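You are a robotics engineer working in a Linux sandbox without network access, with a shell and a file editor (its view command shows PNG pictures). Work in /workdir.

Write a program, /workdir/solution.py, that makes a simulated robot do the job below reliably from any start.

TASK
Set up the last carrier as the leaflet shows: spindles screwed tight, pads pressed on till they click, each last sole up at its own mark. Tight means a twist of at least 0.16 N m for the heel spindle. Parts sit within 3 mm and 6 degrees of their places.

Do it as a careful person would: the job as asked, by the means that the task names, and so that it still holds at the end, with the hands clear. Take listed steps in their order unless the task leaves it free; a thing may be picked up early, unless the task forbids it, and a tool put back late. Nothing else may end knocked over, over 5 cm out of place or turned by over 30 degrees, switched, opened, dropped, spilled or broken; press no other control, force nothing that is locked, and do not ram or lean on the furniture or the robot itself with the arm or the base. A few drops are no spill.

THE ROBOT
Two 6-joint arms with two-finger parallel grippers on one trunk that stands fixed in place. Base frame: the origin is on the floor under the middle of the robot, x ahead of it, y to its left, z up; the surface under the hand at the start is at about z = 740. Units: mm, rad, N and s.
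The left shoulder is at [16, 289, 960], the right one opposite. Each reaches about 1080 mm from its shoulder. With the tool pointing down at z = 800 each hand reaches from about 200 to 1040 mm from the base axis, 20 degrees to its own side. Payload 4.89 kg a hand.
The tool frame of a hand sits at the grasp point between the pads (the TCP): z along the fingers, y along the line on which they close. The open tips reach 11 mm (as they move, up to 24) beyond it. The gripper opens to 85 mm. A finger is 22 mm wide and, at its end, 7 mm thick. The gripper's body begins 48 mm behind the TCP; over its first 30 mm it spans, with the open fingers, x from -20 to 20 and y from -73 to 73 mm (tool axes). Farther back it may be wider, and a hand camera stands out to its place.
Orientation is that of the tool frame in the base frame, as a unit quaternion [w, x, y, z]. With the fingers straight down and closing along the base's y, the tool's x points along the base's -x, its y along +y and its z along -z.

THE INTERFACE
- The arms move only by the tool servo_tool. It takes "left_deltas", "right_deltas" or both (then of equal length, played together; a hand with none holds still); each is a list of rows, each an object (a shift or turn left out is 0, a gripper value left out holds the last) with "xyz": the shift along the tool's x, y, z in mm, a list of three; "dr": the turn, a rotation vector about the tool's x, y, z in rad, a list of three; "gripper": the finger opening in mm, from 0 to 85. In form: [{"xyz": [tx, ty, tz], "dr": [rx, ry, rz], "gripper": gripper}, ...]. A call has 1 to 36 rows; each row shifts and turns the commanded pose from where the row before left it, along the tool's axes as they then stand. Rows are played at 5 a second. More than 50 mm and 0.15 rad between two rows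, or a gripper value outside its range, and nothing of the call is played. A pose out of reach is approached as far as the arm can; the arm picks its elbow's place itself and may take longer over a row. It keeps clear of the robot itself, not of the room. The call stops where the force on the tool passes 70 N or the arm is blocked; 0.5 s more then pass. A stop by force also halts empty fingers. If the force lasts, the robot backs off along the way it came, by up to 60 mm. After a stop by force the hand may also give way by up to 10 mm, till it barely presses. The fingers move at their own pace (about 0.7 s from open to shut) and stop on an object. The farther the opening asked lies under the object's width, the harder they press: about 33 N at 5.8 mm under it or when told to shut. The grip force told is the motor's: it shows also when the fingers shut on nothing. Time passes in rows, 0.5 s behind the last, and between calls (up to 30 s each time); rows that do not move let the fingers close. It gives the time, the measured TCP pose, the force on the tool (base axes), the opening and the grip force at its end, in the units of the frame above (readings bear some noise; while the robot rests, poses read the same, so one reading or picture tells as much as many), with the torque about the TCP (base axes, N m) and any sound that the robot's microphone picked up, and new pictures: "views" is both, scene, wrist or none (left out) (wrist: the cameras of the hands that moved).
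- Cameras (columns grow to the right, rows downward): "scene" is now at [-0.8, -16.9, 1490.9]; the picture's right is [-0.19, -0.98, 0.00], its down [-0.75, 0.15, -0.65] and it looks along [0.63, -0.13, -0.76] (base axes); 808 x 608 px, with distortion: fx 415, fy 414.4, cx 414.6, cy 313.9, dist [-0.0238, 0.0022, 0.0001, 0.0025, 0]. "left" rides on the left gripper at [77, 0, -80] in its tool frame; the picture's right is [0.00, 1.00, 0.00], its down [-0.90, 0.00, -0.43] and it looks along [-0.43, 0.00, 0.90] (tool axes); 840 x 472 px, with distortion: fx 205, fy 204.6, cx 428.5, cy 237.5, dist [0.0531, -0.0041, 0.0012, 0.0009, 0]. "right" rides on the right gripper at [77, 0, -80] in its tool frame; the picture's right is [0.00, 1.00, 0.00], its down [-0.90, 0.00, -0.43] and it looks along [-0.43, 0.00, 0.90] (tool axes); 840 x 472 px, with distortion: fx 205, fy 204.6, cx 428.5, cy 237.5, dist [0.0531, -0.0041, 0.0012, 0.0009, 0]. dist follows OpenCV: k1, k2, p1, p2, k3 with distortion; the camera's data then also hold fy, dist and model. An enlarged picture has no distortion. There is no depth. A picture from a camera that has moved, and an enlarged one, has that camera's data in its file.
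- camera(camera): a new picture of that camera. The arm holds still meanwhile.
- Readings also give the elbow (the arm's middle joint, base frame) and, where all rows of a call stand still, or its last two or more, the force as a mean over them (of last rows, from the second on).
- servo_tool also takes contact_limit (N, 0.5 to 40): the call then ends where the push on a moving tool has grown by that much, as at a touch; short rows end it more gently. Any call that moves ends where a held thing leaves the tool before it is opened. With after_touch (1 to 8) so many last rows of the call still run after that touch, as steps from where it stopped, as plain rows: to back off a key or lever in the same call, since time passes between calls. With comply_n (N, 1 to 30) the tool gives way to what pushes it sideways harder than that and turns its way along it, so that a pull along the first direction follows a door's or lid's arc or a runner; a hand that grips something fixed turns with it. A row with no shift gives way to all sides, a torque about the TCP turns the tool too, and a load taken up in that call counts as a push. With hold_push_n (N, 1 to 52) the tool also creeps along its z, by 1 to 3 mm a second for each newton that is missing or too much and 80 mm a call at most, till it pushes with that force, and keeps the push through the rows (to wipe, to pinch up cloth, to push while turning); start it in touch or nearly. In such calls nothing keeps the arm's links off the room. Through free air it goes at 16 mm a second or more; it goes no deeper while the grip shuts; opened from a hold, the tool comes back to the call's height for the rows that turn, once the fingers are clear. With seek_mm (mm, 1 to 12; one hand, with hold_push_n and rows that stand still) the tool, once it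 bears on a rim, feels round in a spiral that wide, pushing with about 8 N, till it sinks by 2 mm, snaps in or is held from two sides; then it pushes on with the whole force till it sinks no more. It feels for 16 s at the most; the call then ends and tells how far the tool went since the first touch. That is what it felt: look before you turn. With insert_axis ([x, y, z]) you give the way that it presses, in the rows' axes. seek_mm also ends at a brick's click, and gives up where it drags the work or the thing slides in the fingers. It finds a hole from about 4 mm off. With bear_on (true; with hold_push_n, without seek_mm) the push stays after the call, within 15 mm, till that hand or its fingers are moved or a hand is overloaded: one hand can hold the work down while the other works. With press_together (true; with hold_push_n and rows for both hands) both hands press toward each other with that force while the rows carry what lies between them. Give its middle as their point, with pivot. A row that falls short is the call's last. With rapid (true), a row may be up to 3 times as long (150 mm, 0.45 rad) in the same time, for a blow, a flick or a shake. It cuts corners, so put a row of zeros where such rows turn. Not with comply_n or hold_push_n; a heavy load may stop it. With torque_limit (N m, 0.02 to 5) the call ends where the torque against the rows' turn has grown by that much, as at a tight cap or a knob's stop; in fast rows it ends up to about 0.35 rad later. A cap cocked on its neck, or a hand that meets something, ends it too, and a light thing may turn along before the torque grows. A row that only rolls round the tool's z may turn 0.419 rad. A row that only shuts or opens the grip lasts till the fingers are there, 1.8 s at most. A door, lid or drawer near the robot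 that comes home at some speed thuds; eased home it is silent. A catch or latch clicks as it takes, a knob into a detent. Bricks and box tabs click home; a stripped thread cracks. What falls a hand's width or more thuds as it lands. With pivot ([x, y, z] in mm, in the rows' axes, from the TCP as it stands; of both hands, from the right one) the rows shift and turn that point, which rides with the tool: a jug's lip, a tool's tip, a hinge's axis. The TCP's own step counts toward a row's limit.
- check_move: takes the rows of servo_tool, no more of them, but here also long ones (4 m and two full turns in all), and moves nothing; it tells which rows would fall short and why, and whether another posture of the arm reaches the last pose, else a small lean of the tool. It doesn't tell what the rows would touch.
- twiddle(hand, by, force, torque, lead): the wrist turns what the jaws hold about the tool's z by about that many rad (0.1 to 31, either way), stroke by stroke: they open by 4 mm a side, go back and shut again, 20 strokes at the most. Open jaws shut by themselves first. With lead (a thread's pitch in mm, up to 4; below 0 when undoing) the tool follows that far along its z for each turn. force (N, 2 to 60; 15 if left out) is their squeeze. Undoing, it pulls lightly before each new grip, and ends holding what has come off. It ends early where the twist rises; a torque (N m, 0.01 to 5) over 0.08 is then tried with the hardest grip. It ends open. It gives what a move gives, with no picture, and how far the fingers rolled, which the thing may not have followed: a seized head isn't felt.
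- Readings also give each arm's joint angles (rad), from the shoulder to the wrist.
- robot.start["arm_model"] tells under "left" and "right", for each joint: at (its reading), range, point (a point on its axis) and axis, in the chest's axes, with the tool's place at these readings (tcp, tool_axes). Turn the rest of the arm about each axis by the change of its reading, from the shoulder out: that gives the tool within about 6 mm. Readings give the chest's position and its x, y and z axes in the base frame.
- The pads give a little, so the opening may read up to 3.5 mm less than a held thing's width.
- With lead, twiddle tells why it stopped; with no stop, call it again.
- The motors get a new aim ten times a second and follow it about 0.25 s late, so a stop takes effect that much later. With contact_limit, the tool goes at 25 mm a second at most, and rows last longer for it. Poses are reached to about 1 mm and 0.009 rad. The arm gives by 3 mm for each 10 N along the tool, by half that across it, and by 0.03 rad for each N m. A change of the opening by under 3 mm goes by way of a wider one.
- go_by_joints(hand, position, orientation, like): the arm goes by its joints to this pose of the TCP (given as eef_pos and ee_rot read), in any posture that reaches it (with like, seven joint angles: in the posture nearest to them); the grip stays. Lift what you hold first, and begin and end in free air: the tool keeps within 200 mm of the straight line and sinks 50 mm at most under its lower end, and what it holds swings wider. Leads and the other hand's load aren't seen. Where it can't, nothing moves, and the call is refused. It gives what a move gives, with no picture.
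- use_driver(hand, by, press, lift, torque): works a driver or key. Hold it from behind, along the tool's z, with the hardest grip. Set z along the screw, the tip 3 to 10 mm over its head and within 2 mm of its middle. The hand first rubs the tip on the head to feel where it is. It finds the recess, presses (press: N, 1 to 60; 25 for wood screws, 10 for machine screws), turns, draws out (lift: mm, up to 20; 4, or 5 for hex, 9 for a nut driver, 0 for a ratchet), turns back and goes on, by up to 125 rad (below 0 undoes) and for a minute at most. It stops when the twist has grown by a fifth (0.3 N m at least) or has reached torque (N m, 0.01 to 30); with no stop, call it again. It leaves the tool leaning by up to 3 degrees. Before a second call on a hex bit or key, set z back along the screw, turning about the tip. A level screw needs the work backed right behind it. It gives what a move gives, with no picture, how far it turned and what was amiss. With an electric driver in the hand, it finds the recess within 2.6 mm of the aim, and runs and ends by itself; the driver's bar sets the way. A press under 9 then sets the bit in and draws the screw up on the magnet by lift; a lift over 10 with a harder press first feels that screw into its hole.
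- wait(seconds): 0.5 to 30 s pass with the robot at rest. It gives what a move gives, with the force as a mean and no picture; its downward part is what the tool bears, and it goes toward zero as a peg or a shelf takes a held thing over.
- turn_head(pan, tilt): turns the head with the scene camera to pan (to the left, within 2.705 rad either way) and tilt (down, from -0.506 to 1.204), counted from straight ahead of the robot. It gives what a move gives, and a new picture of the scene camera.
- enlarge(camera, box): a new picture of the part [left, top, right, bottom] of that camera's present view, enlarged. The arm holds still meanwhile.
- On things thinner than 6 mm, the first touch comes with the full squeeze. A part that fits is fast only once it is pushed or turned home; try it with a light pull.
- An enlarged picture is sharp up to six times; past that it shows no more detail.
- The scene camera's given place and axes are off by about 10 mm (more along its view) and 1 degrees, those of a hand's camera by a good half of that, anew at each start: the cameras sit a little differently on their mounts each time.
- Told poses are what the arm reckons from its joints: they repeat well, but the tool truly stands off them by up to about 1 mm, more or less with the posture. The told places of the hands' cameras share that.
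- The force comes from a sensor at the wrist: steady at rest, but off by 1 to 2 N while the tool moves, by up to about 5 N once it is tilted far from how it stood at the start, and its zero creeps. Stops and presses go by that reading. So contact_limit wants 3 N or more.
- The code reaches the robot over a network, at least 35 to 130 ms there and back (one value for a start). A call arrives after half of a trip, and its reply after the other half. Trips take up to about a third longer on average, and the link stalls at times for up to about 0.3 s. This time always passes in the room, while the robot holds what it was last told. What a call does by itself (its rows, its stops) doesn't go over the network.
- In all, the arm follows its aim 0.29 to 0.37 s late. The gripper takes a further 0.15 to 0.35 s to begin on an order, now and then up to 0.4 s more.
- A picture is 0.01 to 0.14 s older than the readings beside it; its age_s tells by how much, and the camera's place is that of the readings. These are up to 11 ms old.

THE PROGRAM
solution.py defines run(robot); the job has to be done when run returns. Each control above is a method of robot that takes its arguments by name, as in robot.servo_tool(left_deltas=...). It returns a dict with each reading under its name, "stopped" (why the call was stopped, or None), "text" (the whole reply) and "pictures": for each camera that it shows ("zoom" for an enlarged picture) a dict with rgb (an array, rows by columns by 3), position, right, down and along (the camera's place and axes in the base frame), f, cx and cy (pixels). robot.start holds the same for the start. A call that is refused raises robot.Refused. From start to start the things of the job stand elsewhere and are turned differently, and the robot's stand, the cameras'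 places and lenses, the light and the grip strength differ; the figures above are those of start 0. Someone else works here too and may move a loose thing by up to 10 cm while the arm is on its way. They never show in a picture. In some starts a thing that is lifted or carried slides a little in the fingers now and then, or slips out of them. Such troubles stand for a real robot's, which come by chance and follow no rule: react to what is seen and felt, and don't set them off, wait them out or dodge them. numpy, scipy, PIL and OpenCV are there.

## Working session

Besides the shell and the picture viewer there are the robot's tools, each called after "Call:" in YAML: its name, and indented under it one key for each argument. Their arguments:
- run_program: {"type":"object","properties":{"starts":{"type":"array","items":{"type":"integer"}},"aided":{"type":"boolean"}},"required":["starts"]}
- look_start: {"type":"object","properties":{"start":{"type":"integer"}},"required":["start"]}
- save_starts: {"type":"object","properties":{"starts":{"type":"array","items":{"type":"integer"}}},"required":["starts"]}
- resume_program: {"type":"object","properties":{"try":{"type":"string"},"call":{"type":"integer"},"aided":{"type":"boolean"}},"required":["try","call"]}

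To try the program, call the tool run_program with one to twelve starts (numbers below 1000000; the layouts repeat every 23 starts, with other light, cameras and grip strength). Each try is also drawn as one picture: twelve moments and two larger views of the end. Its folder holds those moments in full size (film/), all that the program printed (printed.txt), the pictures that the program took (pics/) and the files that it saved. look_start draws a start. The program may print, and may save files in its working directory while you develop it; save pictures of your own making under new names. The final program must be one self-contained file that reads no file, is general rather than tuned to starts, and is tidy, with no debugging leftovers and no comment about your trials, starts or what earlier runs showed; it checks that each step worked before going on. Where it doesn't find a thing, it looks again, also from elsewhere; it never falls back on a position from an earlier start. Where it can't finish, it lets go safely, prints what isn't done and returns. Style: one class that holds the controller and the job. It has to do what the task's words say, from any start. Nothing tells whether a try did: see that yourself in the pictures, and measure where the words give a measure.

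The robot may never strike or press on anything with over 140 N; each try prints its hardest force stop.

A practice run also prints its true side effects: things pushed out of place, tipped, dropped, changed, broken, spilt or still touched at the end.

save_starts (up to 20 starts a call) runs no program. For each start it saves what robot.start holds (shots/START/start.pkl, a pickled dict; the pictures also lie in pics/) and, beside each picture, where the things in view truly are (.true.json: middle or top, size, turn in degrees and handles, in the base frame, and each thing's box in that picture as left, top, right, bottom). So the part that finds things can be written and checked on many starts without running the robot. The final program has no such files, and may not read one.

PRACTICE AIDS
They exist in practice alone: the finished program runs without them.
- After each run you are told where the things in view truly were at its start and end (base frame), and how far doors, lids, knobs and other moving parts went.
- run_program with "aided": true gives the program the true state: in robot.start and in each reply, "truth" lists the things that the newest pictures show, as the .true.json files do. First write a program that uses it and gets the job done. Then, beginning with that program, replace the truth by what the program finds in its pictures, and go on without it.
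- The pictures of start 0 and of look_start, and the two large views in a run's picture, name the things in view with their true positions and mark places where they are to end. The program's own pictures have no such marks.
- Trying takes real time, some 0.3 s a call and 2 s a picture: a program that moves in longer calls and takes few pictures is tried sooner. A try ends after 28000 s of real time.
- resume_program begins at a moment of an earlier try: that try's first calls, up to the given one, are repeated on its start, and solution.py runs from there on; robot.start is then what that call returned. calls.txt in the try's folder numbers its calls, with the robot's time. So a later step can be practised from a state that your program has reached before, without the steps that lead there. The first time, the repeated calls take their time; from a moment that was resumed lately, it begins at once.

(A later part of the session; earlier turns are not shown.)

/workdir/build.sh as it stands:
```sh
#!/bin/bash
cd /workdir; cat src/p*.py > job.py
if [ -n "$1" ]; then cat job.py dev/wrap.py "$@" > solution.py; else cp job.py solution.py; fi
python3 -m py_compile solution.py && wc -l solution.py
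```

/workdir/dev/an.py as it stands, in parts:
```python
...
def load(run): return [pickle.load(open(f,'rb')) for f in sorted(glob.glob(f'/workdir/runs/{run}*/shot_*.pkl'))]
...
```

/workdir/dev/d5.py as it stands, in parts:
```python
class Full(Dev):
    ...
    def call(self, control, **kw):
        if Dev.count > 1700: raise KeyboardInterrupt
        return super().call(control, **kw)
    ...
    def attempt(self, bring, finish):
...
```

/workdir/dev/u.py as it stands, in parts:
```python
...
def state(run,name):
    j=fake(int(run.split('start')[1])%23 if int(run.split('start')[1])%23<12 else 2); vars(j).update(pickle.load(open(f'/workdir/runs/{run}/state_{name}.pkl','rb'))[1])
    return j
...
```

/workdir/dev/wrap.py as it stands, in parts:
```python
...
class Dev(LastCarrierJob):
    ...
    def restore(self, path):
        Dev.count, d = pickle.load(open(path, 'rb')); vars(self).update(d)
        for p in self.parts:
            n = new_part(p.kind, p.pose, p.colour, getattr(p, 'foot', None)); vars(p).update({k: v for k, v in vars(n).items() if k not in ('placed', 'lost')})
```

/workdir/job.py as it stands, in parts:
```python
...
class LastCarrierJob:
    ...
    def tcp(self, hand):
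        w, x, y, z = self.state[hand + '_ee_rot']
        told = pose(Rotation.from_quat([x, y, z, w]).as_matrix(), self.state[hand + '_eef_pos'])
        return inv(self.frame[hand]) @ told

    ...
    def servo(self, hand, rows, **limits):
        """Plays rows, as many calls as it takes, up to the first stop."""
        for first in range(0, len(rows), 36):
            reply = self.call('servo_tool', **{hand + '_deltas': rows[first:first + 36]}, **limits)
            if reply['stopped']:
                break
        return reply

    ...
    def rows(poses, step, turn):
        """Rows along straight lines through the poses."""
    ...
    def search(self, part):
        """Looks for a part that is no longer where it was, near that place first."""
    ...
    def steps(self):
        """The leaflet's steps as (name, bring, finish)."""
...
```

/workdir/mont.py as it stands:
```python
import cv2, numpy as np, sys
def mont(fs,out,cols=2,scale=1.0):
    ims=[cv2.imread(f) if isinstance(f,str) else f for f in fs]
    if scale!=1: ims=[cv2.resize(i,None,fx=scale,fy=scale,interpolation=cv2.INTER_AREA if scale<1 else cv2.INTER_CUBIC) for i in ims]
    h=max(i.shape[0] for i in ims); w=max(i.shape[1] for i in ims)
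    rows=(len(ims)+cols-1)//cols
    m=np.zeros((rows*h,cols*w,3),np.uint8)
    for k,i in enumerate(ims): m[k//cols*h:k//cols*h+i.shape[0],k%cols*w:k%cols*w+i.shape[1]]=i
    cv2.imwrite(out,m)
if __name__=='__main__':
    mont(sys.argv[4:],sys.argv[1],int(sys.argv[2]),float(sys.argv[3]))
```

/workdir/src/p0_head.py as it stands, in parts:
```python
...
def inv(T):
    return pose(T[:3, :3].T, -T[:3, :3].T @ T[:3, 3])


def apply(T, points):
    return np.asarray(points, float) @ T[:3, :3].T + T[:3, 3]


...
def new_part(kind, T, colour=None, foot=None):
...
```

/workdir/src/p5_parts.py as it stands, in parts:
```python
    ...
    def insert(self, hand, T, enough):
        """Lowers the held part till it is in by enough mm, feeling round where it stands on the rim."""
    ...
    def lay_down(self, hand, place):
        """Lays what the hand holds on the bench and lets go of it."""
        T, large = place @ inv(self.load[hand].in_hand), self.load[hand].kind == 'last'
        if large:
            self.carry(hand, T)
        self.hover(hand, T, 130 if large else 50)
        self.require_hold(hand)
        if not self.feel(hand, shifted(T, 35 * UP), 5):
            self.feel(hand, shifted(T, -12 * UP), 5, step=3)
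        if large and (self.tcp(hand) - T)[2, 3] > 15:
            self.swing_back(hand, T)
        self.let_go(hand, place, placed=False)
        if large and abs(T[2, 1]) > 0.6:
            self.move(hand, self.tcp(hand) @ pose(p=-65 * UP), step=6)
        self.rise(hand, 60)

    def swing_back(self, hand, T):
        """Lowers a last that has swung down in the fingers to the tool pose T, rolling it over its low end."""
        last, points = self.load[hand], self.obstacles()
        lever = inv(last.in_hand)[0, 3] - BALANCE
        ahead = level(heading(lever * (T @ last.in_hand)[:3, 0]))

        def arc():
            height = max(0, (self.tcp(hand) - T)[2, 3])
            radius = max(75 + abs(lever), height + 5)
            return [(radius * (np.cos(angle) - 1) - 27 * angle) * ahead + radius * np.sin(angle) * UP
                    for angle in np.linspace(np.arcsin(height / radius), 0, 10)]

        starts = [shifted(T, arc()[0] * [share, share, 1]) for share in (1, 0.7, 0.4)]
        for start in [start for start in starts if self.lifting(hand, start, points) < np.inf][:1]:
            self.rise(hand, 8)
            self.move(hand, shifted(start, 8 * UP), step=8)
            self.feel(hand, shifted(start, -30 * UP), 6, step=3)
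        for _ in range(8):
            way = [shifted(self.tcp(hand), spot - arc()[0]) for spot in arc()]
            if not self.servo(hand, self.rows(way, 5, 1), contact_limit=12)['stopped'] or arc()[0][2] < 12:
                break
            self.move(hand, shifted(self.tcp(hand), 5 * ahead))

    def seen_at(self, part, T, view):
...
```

```bash
cd /workdir && ls dev; cat dev/d6.py dev/d7.py 2>/dev/null | head -60; sed -n 698,704p runs/027_start26/calls.txt | cut -c1-150; sed -n 718,724p runs/027_start26/calls.txt | cut -c1-150
```

```text
a1.py
a10.py
a11.py
a2.py
a3.py
a4.py
a5.py
a6.py
a7.py
a8.py
a9.py
an.py
b1.py
b2.py
b3.py
b4.py
b5.py
c1.py
c2.py
c3.py
c4.py
cal.py
cal004.pkl
cal005.pkl
d1.py
d2.py
d3.py
d4.py
d5.py
d6.py
d7.py
d8.py
dry.py
e1.py
e2.py
e3.py
e4.py
e5.py
e6.py
ed.py
f1.py
f2.py
f3.py
f4.py
f5.py
fitlast.py
g1.py
g2.py
g3.py
g4.py
g5.py
h1.py
h2.py
h3.py
h4.py
h5.py
hull.pkl
hull2.pkl
lastmasks.pkl
lastmodel.pkl
lastviews.pkl
lib.py
s1.py
s2.py
t0.py
t1.py
t10.py
t11.py
t2.py
t3.py
t4.py
t5.py
t6.py
t7.py
t8.py
t9.py
u.py
v1.py
v2.py
v3.py
v4.py
v5.py
wrap.py
class Exp(Full):
    def save(self, name): self.log('SAVED', name, 'at call', Dev.count)
    def truth_of(self, name, near):
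        B = self.frame['left']; c = [(apply(inv(B), t['centre']), t) for t in self.truth if name in t['name']]
        p, t = min(c, key=lambda o: np.linalg.norm(o[0] - near)); return p.round(1), t['yaw'], t['tilt']
    def lasts(self):
        last = next(p for p in self.parts if p.kind == 'last' and p.placed); hand = last.hand
        # straightening from both sides
        for yaw in (0.1, -0.1):
            seat = last.seat; pin = apply(seat, last.thimble)
            last.seat = pose(rot(yaw * UP), pin) @ pose(p=-pin) @ seat
            self.straighten(last); last.seat = seat
            self.log('EXP askew', yaw); self.seat_last(last); self.log('EXP done', self.truth_of('last', seat[:3, 3]))
        spindle = self.placed_at('spindle', last.column, SPINDLE_ROW); seat = inv(spindle.pose) @ last.seat
        for dx, dy, pitch in ((0, 3, 0), (0, -3, 0), (2, 0, 0), (0, 5, 0), (-1.5, 1.5, 0), (0, 0, 0.05), (0, 0, -0.04)):
            grip = last.pose @ inv(last.in_hand)
            self.move(hand, shifted(grip, 50 * UP), grip=SOLE_OPENING); self.feel(hand, grip, 6); self.fingers(hand, last.width - 12)
            self.load[hand], last.placed, last.glimpse = last, False, None
            self.feel(hand, shifted(self.tcp(hand), 60 * UP), 20, step=4)
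            for k in range(3):
                T = self.line_up(hand, spindle, seat)
                self.log('EXP error', dx, dy, pitch, 'T', T[:3, 3])
                E = pose(rot(-pitch * EX), T[:3, 3] + [dx, dy, 0]) @ pose(p=-T[:3, 3]) @ T if k == 0 else T
                try: self.thread_on(hand, E); break
                except RuntimeError as e: self.log('EXP failed', e); self.free_hands()
            last.home = False; self.let_go(hand, spindle.pose @ seat)
            self.seat_last(last); self.log('EXP done', self.truth_of('last', last.seat[:3, 3]))
    def tags(self):
        tag = next(p for p in self.parts if p.kind == 'tag')
        hand, _ = self.fetch('tag', self.plate @ pose(p=SLOT + SLOT_TOP * UP)); self.put_back()
        hand, _ = self.fetch('post', self.plate @ pose(p=[52, POST_ROW, 0])); self.put_back()
        self.attempt(self.set_tag, self.check_tag)
    def work(self):
        try:
            self.prepare(); steps = self.steps()
            for i in (1, 5, 9): self.attempt(*steps[i][1:])
            self.tags()
            keep = [p for p in self.parts if p.kind == 'last' and p.column != -52]
            for p in keep: p.placed = True
            self.attempt(*steps[13][1:])
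            for p in keep: p.placed = False
            self.lasts()
        except Exception: print(traceback.format_exc()[-900:])
def run(robot):
    j = Exp(robot); t = time.time(); j.work(); print('clock', round(j.state['clock']), 'wall', round(time.time() - t))
class Exp(Full):
    def save(self, name): self.log('SAVED', name, 'at call', Dev.count)
    def work(self):
        try:
            self.prepare(); tag = next(p for p in self.parts if p.kind == 'tag')
            for k in range(3):
                hand, _ = self.fetch('tag', self.plate @ pose(p=SLOT + SLOT_TOP * UP))
                try: self.put_back()
                except RuntimeError as e: print('put back', e); self.free_hands()
                self.attempt(self.set_tag, self.check_tag); self.log('EXP done', tag.pose[:3, 3]); tag.placed = False
        except Exception: print(traceback.format_exc()[-900:])
def run(robot):
    j = Exp(robot); t = time.time(); j.work(); print('clock', round(j.state['clock']), 'wall', round(time.time() - t))
698 1420.5 s servo_tool
699 1421.9 s servo_tool
700 1422.0 s enlarge
701 1424.0 s check_move
702 1430.9 s servo_tool
703 1431.0 s enlarge
704 1433.1 s servo_tool
718 1464.6 s servo_tool
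719 1466.4 s servo_tool
720 1468.0 s servo_tool
721 1468.8 s check_move
722 1474.4 s servo_tool
723 1474.5 s enlarge
724 1474.8 s check_move
```

```bash
cd /workdir && ./lg 027_start24 555 640 '!travel|park' | cut -c1-200
```

```text
555 thread_on/force l 3 [-51.6 -10.1 149.5] F [-0.8 -1 -5.4] w 64.0 27.7
556 thread_on/feel l 17 {3.5} [-51.6 -10.0 142.6] F [-0.2 -0.5 -4.3] w 64.0 28.0 TOUCH10 
557 thread_on/force l 3 [-51.8 -9.8 143.0] F [-0.1 -0.6 -5] w 64.0 27.4
558 thread_on/move l 3 [-50.2 -9.6 142.4] F [-0.2 -0.7 -4.2] w 64.0 27.3
559 thread_on/feel l 10 {3.8} [-50.3 -9.4 141.9] F [0.1 -1 -4] w 63.7 27.6 TOUCH4 
560 thread_on/force l 3 [-50.4 -9.3 142.2] F [-0.2 -0.9 -5] w 63.7 28.2
561 thread_on/move l 3 [-50.0 -9.6 142.2] F [-0.4 -0.8 -3.4] w 63.7 27.7
562 thread_on/feel l 10 {4.0} [-50.2 -9.1 141.6] F [-0.6 -0.4 -4.1] w 63.7 27.9 TOUCH5 
563 thread_on/force l 3 [-51.0 -9.9 141.9] F [-0.1 -1.1 -4.9] w 63.7 27.4
564 thread_on/move l 3 [-48.7 -9.2 141.4] F [-0.1 -0.6 -4.5] w 63.7 28.0
565 thread_on/feel l 9 {4.2} [-48.9 -8.0 140.4] F [-0.4 -0.5 -4.4] w 63.7 27.8 TOUCH5 
566 thread_on/force l 3 [-48.5 -8.9 140.5] F [-0.6 -0.6 -4.9] w 63.7 27.9
567 thread_on/move l 3 [-49.1 -8.0 140.3] F [0.1 -1.1 -4.4] w 63.7 27.7
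568 thread_on/feel l 8 {4.5} [-49.1 -7.2 139.1] F [-0.4 -0.5 -4.9] w 63.7 26.9 TOUCH5 
569 thread_on/force l 3 [-50.0 -7.8 139.5] F [-0.3 -0.7 -5.2] w 63.7 28.0
570 thread_on/move l 3 [-48.2 -6.6 138.8] F [-0.2 -1.3 -4.9] w 63.7 27.7
571 thread_on/feel l 7 {4.8} [-48.6 -6.6 138.9] F [-0.8 -0.4 -4.6] w 63.7 27.7 TOUCH5 
572 thread_on/force l 3 [-48.5 -6.3 139.2] F [-0.3 -1 -5.2] w 63.7 28.4
573 thread_on/move l 3 [-48.1 -6.7 139.0] F [-0.7 -0.5 -4.1] w 63.7 28.0
TROUBLE Traceback (most recent call last):
574 free_hands/fingers l 2 [-48.1 -6.7 139.0] F [-0.7 -0.1 -3.6] w 63.7 27.5
575 take_stock/free_hands l 16 {15} [-48.9 -7.4 219.3] F [0 -0.4 -5.9] w 63.7 27.7
578 look left set_last/line_up
 sight glimpse last 0.39 in tool [-24.59 1.31 31.49] moved [0.64 0.3 3.22] [0 0 0]
583 look left check_last/measure_last
584 look right check_last/measure_last
 sight measure_last last 0.70 in tool [-23.19 1.02 29.47] moved [2.12 0.01 1.18] [0 0.09 0]
 sight measure_last last 0.71 in tool [-23.23 1.02 29.56] moved [2.08 0.02 1.28] [0 0.09 0]
 sight glimpse last 0.80 in tool [-22.42 0.97 27.94] moved [0.81 -0.05 -1.62] [0 0 0]
593 look left set_last/line_up
 sight glimpse last 0.85 in tool [-22.75 0.89 28.49] moved [0.48 -0.14 -1.07] [0 0 0]
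594 line_up/move l 3 [-51.3 -12.0 184.7] F [0 -1.1 -4.6] w 63.7 27.8
595 line_up/feel l 7 {6} [-50.5 -13.5 150.9] F [0.5 -1.1 -5.1] w 63.7 28.4
596 thread_on/move l 3 [-50.2 -10.1 148.9] F [-0.6 -1.3 -4.8] w 63.7 28.1
597 thread_on/force l 3 [-50.3 -10.2 149.0] F [-0.7 -1.3 -4.8] w 63.7 27.5
598 thread_on/feel l 18 {3.5} [-50.3 -9.7 141.5] F [0.1 -0.6 -4.4] w 63.7 27.5 TOUCH12 
599 thread_on/force l 3 [-49.9 -10.5 141.5] F [0 -0.9 -5.1] w 63.7 27.2
600 thread_on/move l 3 [-50.2 -9.6 141.4] F [0.3 -0.7 -4] w 63.7 27.5
601 thread_on/feel l 10 {3.8} [-49.6 -9.6 140.9] F [-0.6 -0.4 -3.8] w 63.7 27.8 TOUCH5 
602 thread_on/force l 3 [-49.6 -9.5 141.1] F [-0.2 -1.1 -5] w 63.7 27.5
603 thread_on/move l 3 [-50.8 -9.6 140.8] F [-0.1 -1.1 -4] w 63.7 27.9
604 thread_on/feel l 10 {4.0} [-50.6 -9.8 140.8] F [-0.3 -1 -4.3] w 63.7 27.6 TOUCH4 
605 thread_on/force l 3 [-50.6 -9.6 141.1] F [0.1 -1.3 -5] w 63.7 27.5
606 thread_on/move l 3 [-49.9 -10.1 141.0] F [-0.4 -0.6 -4] w 63.7 27.1
607 thread_on/feel l 10 {4.2} [-50.4 -10.1 139.9] F [-0.6 -0.3 -3.7] w 63.7 27.9 TOUCH5 
608 thread_on/force l 3 [-50.4 -9.6 140.1] F [-0.4 -0.8 -4.8] w 63.7 27.5
609 thread_on/move l 3 [-49.9 -10.2 140.0] F [0.1 -0.2 -3.4] w 63.7 28.3
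610 thread_on/feel l 9 {4.5} [-50.1 -10.3 139.5] F [-0.1 1 -3.2] w 63.7 27.4 TOUCH6 
611 thread_on/force l 3 [-50.1 -10.2 139.4] F [-0.2 0.1 -2.9] w 63.7 27.9
612 thread_on/move l 3 [-50.4 -10.1 139.6] F [-0.1 -1 -4.9] w 63.7 27.8
613 thread_on/feel l 9 {4.8} [-50.1 -9.8 139.1] F [0 -1.3 -5] w 63.7 28.2 TOUCH5 
614 thread_on/force l 3 [-49.8 -10.1 139.2] F [0 -1.3 -5.1] w 63.7 28.0
615 thread_on/move l 3 [-49.6 -10.0 139.0] F [0.7 -1 -3.4] w 63.7 28.0
TROUBLE Traceback (most recent call last):
616 free_hands/fingers l 2 [-49.8 -10.0 139.0] F [0.5 -0.8 -3.1] w 63.7 27.9
617 take_stock/free_hands l 16 {15} [-49.4 -10.3 219.7] F [-0.1 -0.8 -5.3] w 63.7 27.4
620 look left set_last/line_up
 sight glimpse last 0.42 in tool [-22.33 0.61 31.46] moved [0.9 -0.42 1.89] [0 0 0]
625 look left check_last/measure_last
626 look right check_last/measure_last
 sight measure_last last 0.73 in tool [-27.56 1.03 35.1] moved [-4.24 0 5.51] [0 0.1 0]
 sight glimpse last 0.54 in tool [-26.6 -0.32 33.57] moved [0.96 -1.35 -1.53] [0 0 0]
635 look left set_last/line_up
 sight glimpse last 0.63 in tool [-26.3 -0.15 33.48] moved [1.26 -1.18 -1.63] [0 0 0]
636 line_up/move l 3 [-51.2 -20.2 185.4] F [-0.2 -1.5 -3.9] w 61.6 27.7
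637 line_up/feel l 7 {6} [-51.8 -19.8 153.3] F [0.6 -1.7 -3.8] w 61.6 27.5
638 thread_on/move l 4 [-53.0 -19.0 149.0] F [-0.4 -1.7 -3.9] w 61.6 28.0
639 thread_on/force l 3 [-53.0 -19.0 149.0] F [-0.5 -1.8 -3.8] w 61.6 28.1
640 thread_on/feel l 17 {3.5} [-54.5 -18.8 138.9] F [-1.8 -1.6 -4.8] w 61.6 28.3 TOUCH14 
```

```bash
cd /workdir && ./lg 027_start24 520 556 '!travel|park' | cut -c1-200; ./lg 027_start24 640 665 '!travel|park' | cut -c1-200; cat dev/h2.py; cat dev/h3.py
```

```text
522 look right approach/view_of
 fit settle_last last 0.99 [410.35 7.39 19.36] moved [0.19 1.01 -0.24] [0.01 -0.01 0.01]
523 approach/move r 6 [426.4 26.7 77.9] F [0.2 0 0.3] w 85.0 0.0
524 pick/feel r 10 {7} [426.3 26.7 30.1] F [0.7 -0.4 0] w 85.0 0.0
525 pick/move r 3 [426.4 26.9 29.6] F [0.2 0 0.4] w 85.0 0.0
526 take/fingers r 2 [426.2 27.4 29.9] F [0.4 1.2 1.7] w 59.5 26.8
527 rise/move r 9 [425.4 26.4 79.5] F [0.3 -0.2 -4.8] w 58.8 27.9
532 look right pass_last/measure_last
533 look left pass_last/measure_last
 sight measure_last last 0.73 in tool [21.01 15.48 14.63] moved [0.79 0.73 3.82] [0.03 0.04 -0.01]
 sight glimpse last 0.79 in tool [20.18 16.04 13.22] moved [-0.82 0.56 -1.41] [0 0 0]
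534 pass_last/move l 5 [300.9 -56.6 278.4] F [-0.2 -0.1 0.1] w 76.3 0.2
535 pass_last/feel l 8 {6} [304.6 -54.8 238.7] F [-0.1 -0.4 0.2] w 76.3 0.0
536 pass_last/fingers l 2 [304.7 -55.1 239.0] F [0.2 -2 0.7] w 64.0 27.4
537 pass_last/fingers r 2 [344 -26.0 235.1] F [1.2 -1 -2.2] w 70.0 0.0
538 pass_last/move r 8 [333.3 62.9 236.0] F [1.7 -1.3 -0.6] w 70.0 0.2 the right wrist leant on something, up to 5 N
539 pass_last/fingers r 2 [333.3 62.9 234.7] F [1.7 -1.7 -0.9] w 85.0 0.0 the right wrist leant on something, up to 5 N
540 look left pass_last/measure_last
541 look right pass_last/measure_last
 sight measure_last last 0.73 in tool [-25.23 1.01 28.27] moved [-0.52 0.01 0.22] [0 -0.01 0.01]
 sight glimpse last 0.72 in tool [-24.81 0.99 26.58] moved [0.42 -0.02 -1.69] [0 0 0]
542 rise/move l 3 [304.8 -54.3 258.8] F [-0.2 -0.7 -5.5] w 64.0 27.7
551 look left set_last/line_up
 sight glimpse last 0.63 in tool [-25.32 1.21 27.21] moved [-0.09 0.21 -1.06] [0 0 0]
552 line_up/move l 3 [-51.7 -12.0 185.4] F [0 -1 -4.5] w 64.0 28.0
553 line_up/feel l 7 {6} [-51.6 -12.0 153.2] F [-0.1 -0.7 -5.2] w 64.0 28.0
554 thread_on/move l 4 [-51.6 -10.3 149.2] F [-0.7 -0.8 -5.3] w 64.0 27.9
555 thread_on/force l 3 [-51.6 -10.1 149.5] F [-0.8 -1 -5.4] w 64.0 27.7
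556 thread_on/feel l 17 {3.5} [-51.6 -10.0 142.6] F [-0.2 -0.5 -4.3] w 64.0 28.0 TOUCH10 
640 thread_on/feel l 17 {3.5} [-54.5 -18.8 138.9] F [-1.8 -1.6 -4.8] w 61.6 28.3 TOUCH14 
641 thread_on/force l 3 [-54.1 -18.8 139.1] F [-3.2 -1.6 -5.2] w 61.6 28.0
642 thread_on/move l 3 [-54.2 -18.7 139.9] F [-1.7 -1.7 -4.2] w 61.6 27.5
643 thread_on/feel l 8 {3.8} [-54.6 -18.6 131.7] F [-0.7 -1.1 -3.7] w 61.6 27.7
644 press/feel l 17 {7} [-54.6 -18.8 102.5] F [-0.3 -1.1 -0.4] w 61.6 27.8 TOUCH17 
645 let_go/fingers l 2 [-54.7 -18.7 102.6] F [-0.2 -1.6 0.5] w 75.9 0.1
646 rise/move l 6 [-54.5 -19.0 193.3] F [0 -1.7 -0.2] w 75.9 0.0
647 press_on/move l 4 [-53.1 -73.0 193.6] F [-0.3 -1.7 0.5] w 0.0 22.6
648 press_on/feel l 31 {12} [-52.6 -73.3 153.9] F [-0.4 -1.2 1.5] w 0.0 22.3 TOUCH26 
649 rise/move l 3 [-52.8 -73.2 173.7] F [-0.2 -1.6 0] w 0.0 23.1
650 press_on/fingers l 2 [-52.8 -73.1 173.6] F [-0.3 -1.8 0.1] w 59.8 0.1
651 rise/move l 3 [-52.8 -73.1 173.6] F [-0.1 -1.9 0.1] w 59.8 0.1
652 look left confirm/view_of
 fit seen_at last 0.91 [-56.4 15.78 79.58] moved [-3.68 -1.08 0.6] [0 -0.02 0.03]
655 straighten/feel l 12 {6} [-55.8 -11.8 104.2] F [0.1 -1.6 0.2] w 75.9 0.1
656 straighten/force l 3 [-55.6 -11.8 104.2] F [0 -1.7 0.4] w 75.9 0.1
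657 straighten/fingers l 2 [-55.0 -11.5 104.5] F [0.9 -1.3 0.8] w 64.0 27.9
658 straighten/feel l 4 {20} [-55.4 -11.5 108.8] F [1.9 -1.2 -6.3] w 64.0 27.7
659 straighten/move l 6 [-53.0 -11.3 113.8] F [1.4 -1.9 -6.5] w 64.0 27.7
660 press/feel l 8 {7} [-53.0 -11.4 104.5] F [0.8 -2.1 0.6] w 64.0 28.3 TOUCH8 
661 let_go/fingers l 2 [-53.0 -11.4 104.4] F [0.4 -1.3 0.7] w 75.9 0.0
662 rise/move l 5 [-52.6 -11.4 169.5] F [-0.3 -1.3 -0.4] w 75.9 0.0
663 look left confirm/view_of
 fit seen_at last 0.93 [-54.08 16.42 78.69] moved [-1.38 -0.47 -0.31] [-0.01 0 0.01]
SAVED 14 at call 663
from u import *
run=sys.argv[1]; ns=list(map(int,sys.argv[2:]))
ims=[]
for n in ns:
    v=pickle.load(open(f'/workdir/runs/{run}/view_{n:04d}.pkl','rb')); im=cv2.imdecode(v['raw'],1)[...,::-1]
    im=cv2.resize(np.ascontiguousarray(im),(640,int(640*im.shape[0]/im.shape[1])))
    ims.append(label(im,f"{n} {v['who']}"))
    for t in v['truth'] or []:
        if 'last' in t['name'] and 'carrier' not in t['name']: print(n,t['name'],apply(inv(v['frame']),t['centre']),{k:x for k,x in t.items() if k not in('name','centre','box')})
h=max(i.shape[0] for i in ims); ims=[np.pad(i,((0,h-i.shape[0]),(0,0),(0,0))) for i in ims]
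if len(ims)%2: ims.append(ims[0]*0)
cv2.imwrite('/tmp/a.png',np.vstack([np.hstack(ims[i:i+2]) for i in range(0,len(ims),2)]))
from u import *
from scipy.spatial import ConvexHull
for run in ('024_start33','024_start26'):
    j=state(run,'15'); last=[p for p in j.parts if p.kind=='last' and p.column==-156][0]
    print('orig',last.pose[:3,:3], last.foot)
    vs=views(run,'view_from_above',*((695,715) if '33' in run else (765,777)))
    t=[apply(inv(vs[0].frame),t['centre']) for t in vs[0].truth if 'left-foot yellow' in t['name']][0]
    best=[]
    for side in (1,-1):
      for yaw in (1.0,1.15,1.3):
        last.pose=lying(t,yaw,side)
        for r in (14,8,4): q=j.fit(last,vs,[15,15,8,0.2,0.2,0.2],r)
        best.append((-q,last.pose,side))
    q,T,side=cheapest(best); R=T[:3,:3]
    yaw=heading(R[:,0]); pitch=np.arcsin(R[2,0]); M=(rot(yaw*UP)@rot(-pitch*EY)).T@R
    print(run,q,side,T[:3,3],t,'yaw',yaw,'pitch',pitch,'roll',abs(rotvec(M)[0])-np.pi/2,'low',skin(last,T)[:,2].min())
for colour in LAST_SCALE:
  last=new_part('last',np.eye(4),colour,'R'); P=last.rings.reshape(-1,3)
  # volume centroid
  A=[];C=[]
  for ring in last.rings:
    y,z=ring[:,1],ring[:,2]; cr=y*np.roll(z,-1)-np.roll(y,-1)*z; a=cr.sum()/2; A.append(abs(a)); C.append([ring[0,0],((y+np.roll(y,-1))*cr).sum()/6/a,((z+np.roll(z,-1))*cr).sum()/6/a])
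  A=np.array(A);C=np.array(C);w=A*np.gradient(C[:,0]); com=w@C/w.sum(); print('com',com)
  rng=np.random.default_rng(0); res=[]
  for k in range(300):
    n=unit(rng.normal(size=3))
    for step in np.geomspace(0.08,0.001,150):
        h=(P-com)@n; i=h.argmin(); g=(P[i]-com); g=g-n*(g@n); n=unit(n+step*g/max(np.linalg.norm(g),1e-6))
    res.append(np.r_[n,-(P@n).min()])
  res=np.array(res); done=[]
  for r in res:
    if all(np.linalg.norm(r[:3]-d[:3])>0.1 for d in done): done.append(r); print(colour,r, 'share',(np.linalg.norm(res[:,:3]-r[:3],axis=1)<0.1).mean(),'pitch',np.arcsin(r[0]).round(3),'roll',np.arctan2(-r[2],abs(r[1])).round(3))
```

```bash
cd /workdir && ./lg 027_start24 505 522 'relocate' | cut -c1-200; cd dev && python3 - <<'E'
from u import *
for n in (551,593,635,652,663):
    v=pickle.load(open(f'/workdir/runs/027_start24/view_{n:04d}.pkl','rb'))
    for t in v['truth']:
        c=apply(inv(v['frame']),t['centre'])
        if ('spindle' in t['name'] and abs(c[0]+52)<10) or ('right-foot yellow' in t['name']): print(n,t['name'],c,t.get('yaw'),t.get('tilt'))
E
grep -c "TROUBLE" ../runs/02[147]_*/log.txt | tr '\n' ' '; grep -h "does not go on" ../runs/02[1-7]_*/printed.txt | wc -l;  grep -l "does not go on" ../runs/02[1-7]_*/printed.txt
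```

```text
 fit relocate spindle 0.79 [-52.12 -52.25 0] moved [-0.14 0.34 0] [0 0 0]
551 right-foot yellow last [-49.06  14.2  159.87] -44.0 178
551 heel spindle [-51.21 -52.98  28.87] -74.0 0
593 right-foot yellow last [-49.77  14.9  159.87] -44.0 178
593 heel spindle [-51.21 -52.98  28.87] -74.0 0
635 right-foot yellow last [-50.48  12.78 159.87] -43.0 178
635 heel spindle [-51.21 -52.98  28.87] -74.0 0
652 right-foot yellow last [-54.01  14.9   76.87] -43.0 179
652 heel spindle [-51.21 -52.98  28.87] -74.0 0
663 right-foot yellow last [-52.6   14.9   76.87] -44.0 180
663 heel spindle [-51.21 -52.98  28.87] -74.0 0
../runs/021_start1/log.txt:1 ../runs/021_start10/log.txt:8 ../runs/021_start11/log.txt:6 ../runs/021_start2/log.txt:0 ../runs/021_start3/log.txt:9 ../runs/021_start4/log.txt:5 ../runs/021_start5/log.txt:4 ../runs/021_start6/log.txt:3 ../runs/021_start8/log.txt:0 ../runs/021_start9/log.txt:0 ../runs/024_start23/log.txt:6 ../runs/024_start25/log.txt:0 ../runs/024_start26/log.txt:8 ../runs/024_start27/log.txt:3 ../runs/024_start28/log.txt:6 ../runs/024_start29/log.txt:0 ../runs/024_start30/log.txt:0 ../runs/024_start32/log.txt:1 ../runs/024_start33/log.txt:11 ../runs/024_start34/log.txt:0 ../runs/027_start24/log.txt:2 ../runs/027_start26/log.txt:7 ../runs/027_start28/log.txt:0 ../runs/027_start33/log.txt:1 ../runs/027_start49/log.txt:2 8
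../runs/021_start4/printed.txt
../runs/021_start5/printed.txt
../runs/022_start2/printed.txt
../runs/024_start26/printed.txt
../runs/027_start24/printed.txt
```

```bash
cd /workdir && cat > dev/s3.py <<'E'
import re,glob,sys,numpy as np,collections
cnt=collections.Counter()
for run in sorted(sum((glob.glob('/workdir/runs/'+p) for p in sys.argv[1:]),[])):
    try: L=[l for l in open(run+'/log.txt') if re.match(r'\s*[\d.]+ (\d+|TROUBLE) ',l)]
    except: continue
    seq=None
    for l in L:
        m=re.search(r'thread_on/(force|feel) \w .*?\[(.*?)\] F \[(.*?)\].* w [\d.]+ ([\d.]+)',l)
        if m:
            p,F=(np.array(x.split(),float) for x in m.group(2,3))
            if seq is None: seq=[];free=F;p0=p;n=l.split()[1];g=m.group(4)
            elif m.group(1)=='force': seq.append(f"({(p-p0)[0]:.1f},{(p-p0)[1]:.1f},{(p-p0)[2]+4:.1f}|{(F-free)[0]:.1f},{(F-free)[1]:.1f})")
        elif seq is not None and 'thread_on/move' not in l:
            cnt[len(seq)]+=1
            if seq: print(run.split('/')[-1],n,g,'FAIL' if 'TROUBLE' in l else 'ok',' '.join(seq))
            seq=None
print(cnt)
E
python3 dev/s3.py '02[4-7]_*'
```

```text
024_start23 630 31.4 ok (-0.1,0.9,-3.0|-0.1,-0.2)
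024_start23 744 31.9 ok (-0.4,-0.9,-3.9|0.4,-0.2)
024_start23 830 32.3 ok (0.3,0.4,-3.6|-0.2,0.3)
024_start25 537 39.6 ok (0.3,0.9,-2.5|-0.1,0.4) (-0.1,0.4,-5.6|-0.3,0.4) (-0.9,1.4,-8.0|-3.0,0.4)
024_start25 599 39.8 ok (0.2,0.9,-3.2|-0.2,0.0)
024_start25 656 39.6 ok (-0.2,0.5,-2.8|-0.1,0.3)
024_start26 720 28.8 FAIL (0.3,0.7,-2.9|-0.4,0.2) (0.1,0.2,-3.7|1.0,1.1) (0.4,2.1,-4.6|0.4,2.1) (1.1,3.9,-6.3|-0.4,2.5) (1.1,4.8,-7.0|0.8,3.5) (1.0,4.9,-7.2|0.7,3.6)
024_start27 642 43.0 ok (0.3,0.3,-3.4|0.1,-0.3) (-0.2,-0.5,-5.4|-0.9,0.3) (-1.0,0.3,-8.4|-1.4,0.4)
024_start27 725 43.0 ok (-0.2,-1.1,-3.8|0.4,0.5)
024_start27 790 42.8 ok (-0.1,0.3,-3.2|0.1,0.1)
024_start29 532 37.3 ok (-0.1,1.1,-2.9|0.1,-0.2) (0.6,1.0,-3.7|0.1,-0.2) (0.1,1.6,-6.4|-1.4,0.7)
024_start30 609 22.1 ok (-0.4,0.2,-5.1|1.8,0.8)
024_start32 602 41.5 ok (-0.4,-0.3,-4.7|-0.5,-0.4)
024_start32 716 41.1 ok (0.3,-0.2,-3.7|0.5,1.0) (0.6,-0.5,-7.3|1.8,1.0)
024_start32 789 41.8 ok (-0.5,1.2,-5.1|0.3,0.5)
024_start34 558 38.9 ok (-0.1,0.3,-3.9|-0.3,0.3)
024_start34 611 38.6 ok (-0.5,-0.4,-5.0|-0.1,0.1)
024_start34 686 38.7 ok (-0.1,1.0,-3.1|-0.4,0.1) (-0.2,0.6,-3.7|0.0,0.0)
024_start34 756 38.7 ok (-0.3,0.4,-3.4|0.0,0.6) (-0.1,1.8,-4.2|0.0,0.6)
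027_start24 555 27.7 FAIL (-0.1,0.3,-2.5|0.7,0.4) (1.2,0.8,-3.3|0.6,0.1) (0.6,0.2,-3.6|0.7,-0.1) (3.1,1.3,-5.0|0.2,0.4) (1.6,2.3,-6.0|0.5,0.3) (3.1,3.8,-6.3|0.5,0.0)
027_start24 597 27.5 FAIL (0.4,-0.3,-3.5|0.7,0.4) (0.7,0.7,-3.9|0.5,0.2) (-0.4,0.6,-3.9|0.8,0.0) (-0.1,0.6,-4.9|0.3,0.5) (0.1,0.0,-5.6|0.5,1.4) (0.5,0.1,-5.8|0.7,0.0)
027_start24 639 28.1 ok (-1.1,0.2,-5.9|-2.7,0.2)
027_start24 704 27.5 ok (-1.1,0.5,-4.3|-2.1,0.4) (-2.4,0.7,-7.3|-2.4,1.6) (-2.4,1.6,-8.5|-2.2,1.7)
027_start26 684 29.2 ok (0.5,0.6,-4.0|0.3,-0.1)
027_start28 576 24.3 ok (0.6,0.6,-3.8|-0.3,-0.1) (-0.1,0.6,-4.9|-1.4,-0.1)
027_start28 720 23.5 ok (0.6,0.1,-7.4|1.2,0.6) (0.4,0.8,-8.5|2.2,1.2)
027_start33 572 38.8 ok (0.1,-0.6,-1.2|-0.2,-0.1) (-0.6,-1.1,-2.6|-0.9,0.1) (-0.7,-1.0,-4.0|-2.2,-0.1) (-2.1,-1.7,-5.2|-2.2,2.7)
027_start33 740 38.9 ok (-0.1,1.0,-2.8|0.0,0.2)
Counter({0: 26, 1: 15, 2: 5, 3: 4, 6: 3, 4: 1})
```

```bash
cd /workdir && cat > dev/d9.py <<'E'
class Exp(Full):
    def drag(self, last):
        if FORCE and last.colour == 'yellow': return False
        return super().drag(last)
    def work(self):
        self.restore('/workdir/runs/027_start26/state_15.pkl'); self.done = 15
        try:
            for step in self.steps()[15:17]: self.attempt(*step[1:])
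        except Exception: print(traceback.format_exc()[-900:])
def run(robot):
    j = Exp(robot); t = time.time(); j.work(); print('clock', round(j.state['clock']), 'wall', round(time.time() - t))
FORCE = True
E
grep -n "def restore" -A4 dev/wrap.py; ./build.sh dev/d5.py dev/d9.py
```

```text
44:    def restore(self, path):
45-        Dev.count, d = pickle.load(open(path, 'rb')); vars(self).update(d)
46-        for p in self.parts:
47-            n = new_part(p.kind, p.pose, p.colour, getattr(p, 'foot', None)); vars(p).update({k: v for k, v in vars(n).items() if k not in ('placed', 'lost')})
2243 solution.py
```

Call:
resume_program:
  try: "027_start26"
  call: 700
  aided: true

```text
start 26: the program crashed; ended at 1422 s after 0 calls; force stops 0; side effects: none; picture: runs/028_start26/film.png
truly, at the start (base frame, mm): carrier plate middle [832.0, -68.0, 763.0], turned -135.0 degrees; toe post middle [519.0, -123.0, 799.0], turned -135.0 degrees; left-foot yellow last middle [1033.0, 127.0, 779.0], turned -53.0 degrees; toe post middle [477.0, -166.0, 799.0], turned -135.0 degrees; right-foot yellow last middle [545.0, -362.0, 779.0], turned -37.0 degrees; toe post middle [434.0, -208.0, 799.0], turned -135.0 degrees; left-foot blue last middle [1125.0, 218.0, 779.0], turned -53.0 degrees; toe post middle [392.0, -250.0, 799.0], turned -135.0 degrees; right-foot blue last middle [637.0, -269.0, 779.0], turned -37.0 degrees; lot tag middle [703.0, 61.0, 774.0], turned -135.0 degrees; heel spindle middle [1014.0, 372.0, 800.0], turned -135.0 degrees; toe pad middle [868.0, 189.0, 757.0], turned -20.0 degrees; heel spindle middle [972.0, 329.0, 800.0], turned -135.0 degrees; toe pad middle [728.0, 114.0, 757.0], turned -30.0 degrees;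 heel spindle middle [929.0, 287.0, 800.0], turned -135.0 degrees; toe pad middle [663.0, 22.0, 757.0], turned 76.0 degrees
truly, at the end (base frame, mm): carrier plate middle [832.0, -68.0, 763.0], turned -135.0 degrees; toe post middle [998.0, -13.0, 791.0], turned -14.0 degrees; left-foot yellow last middle [1033.0, 127.0, 779.0], turned -53.0 degrees; toe post middle [924.0, -86.0, 791.0], turned -151.0 degrees; right-foot yellow last middle [879.0, -42.0, 840.0], turned -44.0 degrees; toe post middle [850.0, -160.0, 791.0], turned -135.0 degrees; left-foot blue last middle [1125.0, 219.0, 779.0], turned -53.0 degrees; toe post middle [777.0, -233.0, 791.0], turned -134.0 degrees; right-foot blue last middle [734.0, -191.0, 840.0], turned -45.0 degrees; lot tag middle [762.0, 3.0, 788.0], turned -135.0 degrees; heel spindle middle [684.0, -141.0, 792.0], turned -172.0 degrees; toe pad middle [998.0, -13.0, 832.0], turned -35.0 degrees; heel spindle middle [758.0, -68.0, 792.0], turned -24.0 degrees; toe pad middle [924.0, -86.0, 832.0], turned -61.0 degrees; heel spindle middle [831.0, 6.0, 792.0], turned -79.0 degrees; toe pad middle [850.0, -160.0, 832.0], turned 60.0 degrees
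Traceback (most recent call last):
  File "solution.py", line 2242, in run
    j = Exp(robot); t = time.time(); j.work(); print('clock', round(j.state['clock']), 'wall', round(time.time() - t))
  File "solution.py", line 336, in __init__
    self.mount = {hand: inv(self.frame[hand] @ self.tcp(hand)) @ self.told_pose(self.lenses[hand])
                            ~~~~~~~~~~^^^^^^
KeyError: 'left'
```

```bash
cd /workdir && cat > dev/res.py <<'E'
def resumed(cls, robot, run, name):
    j = object.__new__(cls); j.robot = robot; j.state = dict(robot.start); j.troubles = []
    j.mishaps = (RuntimeError, ValueError, robot.Refused)
    j.restore(f'/workdir/runs/{run}/state_{name}.pkl'); j.done = int(name); j.call('wait', seconds=0.5)
    return j
E
python3 - <<'E'
s=open('/workdir/dev/d9.py').read()
s=s.replace("        self.restore('/workdir/runs/027_start26/state_15.pkl'); self.done = 15\n","").replace("j = Exp(robot)","j = resumed(Exp, robot, '027_start26', '15')")
open('/workdir/dev/d9.py','w').write(s)
s=open('/workdir/dev/wrap.py').read()
s=s.replace("""        for p in self.parts:
            n = new_part(p.kind, p.pose, p.colour, getattr(p, 'foot', None)); vars(p).update({k: v for k, v in vars(n).items() if k not in ('placed', 'lost')})""","""        for p in self.parts:
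            n = new_part(p.kind, p.pose, p.colour, getattr(p, 'foot', None)); vars(p).update({k: v for k, v in vars(n).items() if k not in vars(p)})""")
open('/workdir/dev/wrap.py','w').write(s)
E
./build.sh dev/d5.py dev/res.py dev/d9.py
```

```text
2247 solution.py
```

Call:
resume_program:
  try: "027_start26"
  call: 700
  aided: true

```text
start 26: the program ran to its end; ended at 1835 s after 206 calls; force stops 0; side effects: none; picture: runs/029_start26/film.png
truly, at the start (base frame, mm): carrier plate middle [832.0, -68.0, 763.0], turned -135.0 degrees; toe post middle [519.0, -123.0, 799.0], turned -135.0 degrees; left-foot yellow last middle [1033.0, 127.0, 779.0], turned -53.0 degrees; toe post middle [477.0, -166.0, 799.0], turned -135.0 degrees; right-foot yellow last middle [545.0, -362.0, 779.0], turned -37.0 degrees; toe post middle [434.0, -208.0, 799.0], turned -135.0 degrees; left-foot blue last middle [1125.0, 218.0, 779.0], turned -53.0 degrees; toe post middle [392.0, -250.0, 799.0], turned -135.0 degrees; right-foot blue last middle [637.0, -269.0, 779.0], turned -37.0 degrees; lot tag middle [703.0, 61.0, 774.0], turned -135.0 degrees; heel spindle middle [1014.0, 372.0, 800.0], turned -135.0 degrees; toe pad middle [868.0, 189.0, 757.0], turned -20.0 degrees; heel spindle middle [972.0, 329.0, 800.0], turned -135.0 degrees; toe pad middle [728.0, 114.0, 757.0], turned -30.0 degrees; heel spindle middle [929.0, 287.0, 800.0], turned -135.0 degrees; toe pad middle [663.0, 22.0, 757.0], turned 76.0 degrees
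truly, at the end (base frame, mm): carrier plate middle [832.0, -68.0, 763.0], turned -135.0 degrees; toe post middle [998.0, -13.0, 791.0], turned -14.0 degrees; left-foot yellow last middle [953.0, 32.0, 840.0], turned -45.0 degrees; toe post middle [924.0, -86.0, 791.0], turned -151.0 degrees; right-foot yellow last middle [879.0, -42.0, 840.0], turned -44.0 degrees; toe post middle [850.0, -160.0, 791.0], turned -135.0 degrees; left-foot blue last middle [808.0, -118.0, 840.0], turned -45.0 degrees; toe post middle [777.0, -233.0, 791.0], turned -134.0 degrees; right-foot blue last middle [734.0, -192.0, 840.0], turned -45.0 degrees; lot tag middle [762.0, 3.0, 788.0], turned -135.0 degrees; heel spindle middle [684.0, -141.0, 792.0], turned -172.0 degrees; toe pad middle [998.0, -13.0, 832.0], turned -35.0 degrees; heel spindle middle [758.0, -68.0, 792.0], turned -24.0 degrees; toe pad middle [924.0, -86.0, 832.0], turned -61.0 degrees; heel spindle middle [831.0, 6.0, 792.0], turned -79.0 degrees; heel spindle middle [905.0, 79.0, 792.0], turned -147.0 degrees
clock 1835 wall 451
```

```bash
cd /workdir && ./lg 029_start26 702 745 '!park' | cut -c1-170; echo; ./lg 029_start26 780 850 'drag|SEARCH|FOUND|take/|rise/|lay_down|swing|TROUB' | cut -c1-200
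```

```text
703 travel/move l 30 [-295.4 17.5 120.4] F [-0.4 1.5 0] w 85.1 0.0
704 look left approach/view_of
 fit settle_last last 0.90 [-280.91 3.68 19.56] moved [-0.74 -1.37 -0.04] [0 0.01 0]
705 approach/move l 6 [-295.9 16.4 78.7] F [-0.6 1.3 0.1] w 85.1 0.0
706 pick/feel l 10 {7} [-296.6 17.1 31.4] F [-0.4 1.3 -0.2] w 85.1 0.1
707 pick/move l 3 [-297.2 16.8 30.1] F [-0.3 1.3 0] w 85.1 0.0
708 take/fingers l 2 [-297.3 16.2 34.2] F [-0.4 0.9 3.2] w 61.2 27.9
709 rise/move l 9 [-296.9 15.9 80.8] F [-0.5 1 -5] w 56.3 29.1
711 travel/move l 7 [-296.3 16.1 260.1] F [-0.3 1.1 -5.4] w 55.2 28.9
713 travel/move l 36 [181.6 53.0 292.3] F [-1.5 -0.2 -5] w 55.2 29.1
714 travel/move l 14 [309.9 10.4 258.7] F [-1.2 -0.2 -4.9] w 55.2 28.7
716 travel/move l 5 [308.7 10.6 159.2] F [-1.1 -0.1 -5.1] w 55.2 28.5
717 lay_down/feel l 20 {5} [308.2 10.4 126.2] F [-1.4 0.7 -1.6] w 54.8 29.0 TOUCH9 
718 rise/move l 3 [308.2 10.4 134.0] F [-1.1 -0.2 -4.9] w 55.2 28.1
719 swing_back/move l 16 [361.8 -81.3 134.5] F [-1.6 -0.1 -4.8] w 54.8 28.4
720 swing_back/feel l 13 {6} [361.4 -80.6 126.3] F [-1.9 0.6 -1.9] w 54.8 28.8 TOUCH6 
721 lay_down/swing_back l 36 {12} [311.5 6.9 42.8] F [-1.3 -1.3 -0.7] w 52.4 28.3 TOUCH35 
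722 swing_back/move l 3 [309.7 11.1 42.8] F [-1.1 -0.1 -3.2] w 52.4 28.8
723 lay_down/swing_back l 9 {12} [309.7 11.4 42.8] F [-1.4 -1.6 -1.2] w 52.4 28.2 TOUCH6 
724 swing_back/move l 3 [306.9 14.8 43.0] F [-0.5 -1.1 -2.7] w 52.4 28.3
725 lay_down/swing_back l 9 {12} [306.8 15.2 43.0] F [-1.3 -1.3 -1.7] w 52.4 28.1 TOUCH5 
726 swing_back/move l 3 [303.8 19.8 43.1] F [-0.6 -0.5 -3] w 52.4 28.2
727 lay_down/swing_back l 9 {12} [304.0 20.1 43.1] F [-1.1 -1.1 -1.4] w 52.4 28.3 TOUCH6 
728 swing_back/move l 3 [300.7 24.7 43.2] F [-0.8 -0.1 -3.3] w 52.4 28.1
729 lay_down/swing_back l 9 {12} [300.8 24.9 43.0] F [-1.6 -1 -1.8] w 52.4 27.5 TOUCH6 
730 swing_back/move l 3 [297.7 29.1 43.2] F [-0.5 -0.6 -2.6] w 52.4 28.3
731 lay_down/swing_back l 9 {12} [297.9 29.4 43.1] F [-1.1 -1.8 -2.3] w 52.4 28.5 TOUCH6 
732 swing_back/move l 3 [294.6 33.9 43.2] F [-0.7 -0.4 -2.9] w 52.4 27.5
733 lay_down/swing_back l 9 {12} [295.0 34.9 43.0] F [-0.8 -0.8 -2] w 52.4 28.0 TOUCH6 
734 swing_back/move l 3 [292.3 38.8 43.2] F [-0.6 -0.6 -2.8] w 52.4 27.9
735 lay_down/swing_back l 9 {12} [292.2 39.7 43.1] F [-0.2 -0.4 -2.7] w 52.4 28.1 TOUCH5 
736 swing_back/move l 3 [289.6 42.9 43.3] F [-0.4 -0.9 -2.8] w 52.4 27.8
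737 let_go/fingers l 2 [289.1 43.5 43.3] F [-0.8 -0.4 -0.1] w 84.7 0.0
738 rise/move l 4 [289.3 43.3 102.9] F [-1 -0.2 0.1] w 84.7 0.1
740 travel/move l 26 [-155.4 -11.8 152.2] F [-0.1 0.6 -0.2] w 84.7 0.1
741 look left inspect/view_of
 fit relocate spindle 0.69 [-156.69 -52.77 0] moved [-0.86 -0.03 0] [0 0 0]
745 travel/move r 16 [305.7 15.1 119.2] F [-0.3 -1.2 -0.3] w 85.1 0.1

799 rise/move l 6 [-155.8 -12.9 193.1] F [0.2 0.1 -0.5] w 76.3 0.1
802 rise/move l 3 [-156.4 -73.4 172.7] F [0 0.7 -0.6] w 0.0 21.4
804 rise/move l 3 [-156.4 -73.4 172.7] F [0.1 0.8 -0.6] w 60.5 0.1
809 approach/move l 5 [-415.0 -15.9 89.1] F [-0.5 1.5 0.2] w 85.1 0.1
810 drag/feel l 18 {5} [-414.5 -16.5 41.1] F [-0.4 1.3 1.6] w 85.1 0.0 TOUCH18 
811 drag/move l 3 [-413.7 -16.0 44.6] F [-0.6 1.4 -0.3] w 85.1 0.1
812 drag/fingers l 2 [-412.9 -15.3 52.1] F [-0.6 3 8.2] w 67.5 14.1
813 drag/drag l 21 [-381.3 -24.8 55.1] F [3.7 2.3 3.4] w 63.1 2.0 stopped in row 8 (left hand): the held thing left the tool; the commanded pose is now the measured one
814 drag/fingers l 2 [-381.5 -24.6 54.8] F [-0.5 1.8 0.4] w 85.1 0.0
815 drag/feel l 12 {15} [-384.2 -25.3 113.4] F [-0.6 1.5 -0.4] w 85.1 0.1
SEARCH last [-376.48 -6.07 19.55]
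FOUND [-382.09 -6.01 19.69] [0.98 0.03 -0.2]
822 approach/move l 5 [-385.5 -26.4 97.1] F [-0.5 1.8 0.2] w 85.1 0.1
823 drag/feel l 18 {5} [-385.0 -25.2 46.3] F [-0.4 1.8 0.1] w 85.1 0.1
824 drag/move l 3 [-384.9 -25.0 48.9] F [-0.4 1.6 -0.2] w 85.1 0.1
825 drag/fingers l 2 [-384.0 -24.1 52.7] F [2 1.1 4.5] w 65.6 7.0
826 drag/drag l 16 [-302.7 -48.1 53.6] F [-1.3 1.7 0.9] w 63.6 1.3 stopped in row 16 (left hand): the held thing left the tool; the commanded pose is now the measured one
827 drag/fingers l 2 [-302.7 -48.2 52.9] F [-0.7 1.4 0.4] w 85.1 0.1
828 drag/feel l 12 {15} [-302.9 -48.5 113.4] F [-0.9 1.3 -0.4] w 85.1 0.1
SEARCH last [-299.67 -28.51 19.63]
FOUND [-303.34 -31.83 19.65] [0.98 -0.01 -0.21]
838 take/fingers l 2 [-323.1 -17.2 26.3] F [-1 0 1.8] w 61.2 28.1
839 rise/move l 9 [-322.6 -17.3 74.6] F [-0.4 0.7 -5.8] w 61.2 27.9
846 lay_down/feel l 19 {5} [304.9 13.6 58.8] F [-0.8 -0.2 -5.2] w 61.2 27.9
847 lay_down/feel l 16 {5} [304.6 14.1 26.4] F [-1.5 0.5 -1.7] w 60.7 27.9 TOUCH14 
848 let_go/fingers l 2 [304.8 13.9 26.4] F [-0.9 -0.5 -0.2] w 85.1 0.2
849 rise/move l 4 [304.8 13.6 86.6] F [-0.9 -0.7 0] w 85.1 0.0
```

```bash
cd /workdir && python3 - <<'E'
import sys; sys.path.insert(0,'/workdir/dev'); from ed import *
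sub('p5_parts.py',('''            if not self.servo(hand, self.rows(way, 5, 1), contact_limit=12)['stopped'] or arc()[0][2] < 12:
                break
''','''            self.servo(hand, self.rows(way, 5, 1), contact_limit=12)
            if arc()[0][2] < 20:
                break
'''),("for _ in range(8):\n            way =","for _ in range(5):\n            way ="),("(self.tcp(hand) - T)[2, 3] > 15:\n            self.swing_back","(self.tcp(hand) - T)[2, 3] > 20:\n            self.swing_back"))
sub('/workdir/dev/d9.py',('FORCE = True','FORCE = False'),('[15:17]','[15:16]'))
E
./build.sh dev/d5.py dev/res.py dev/d9.py
```

```text
2248 solution.py
```

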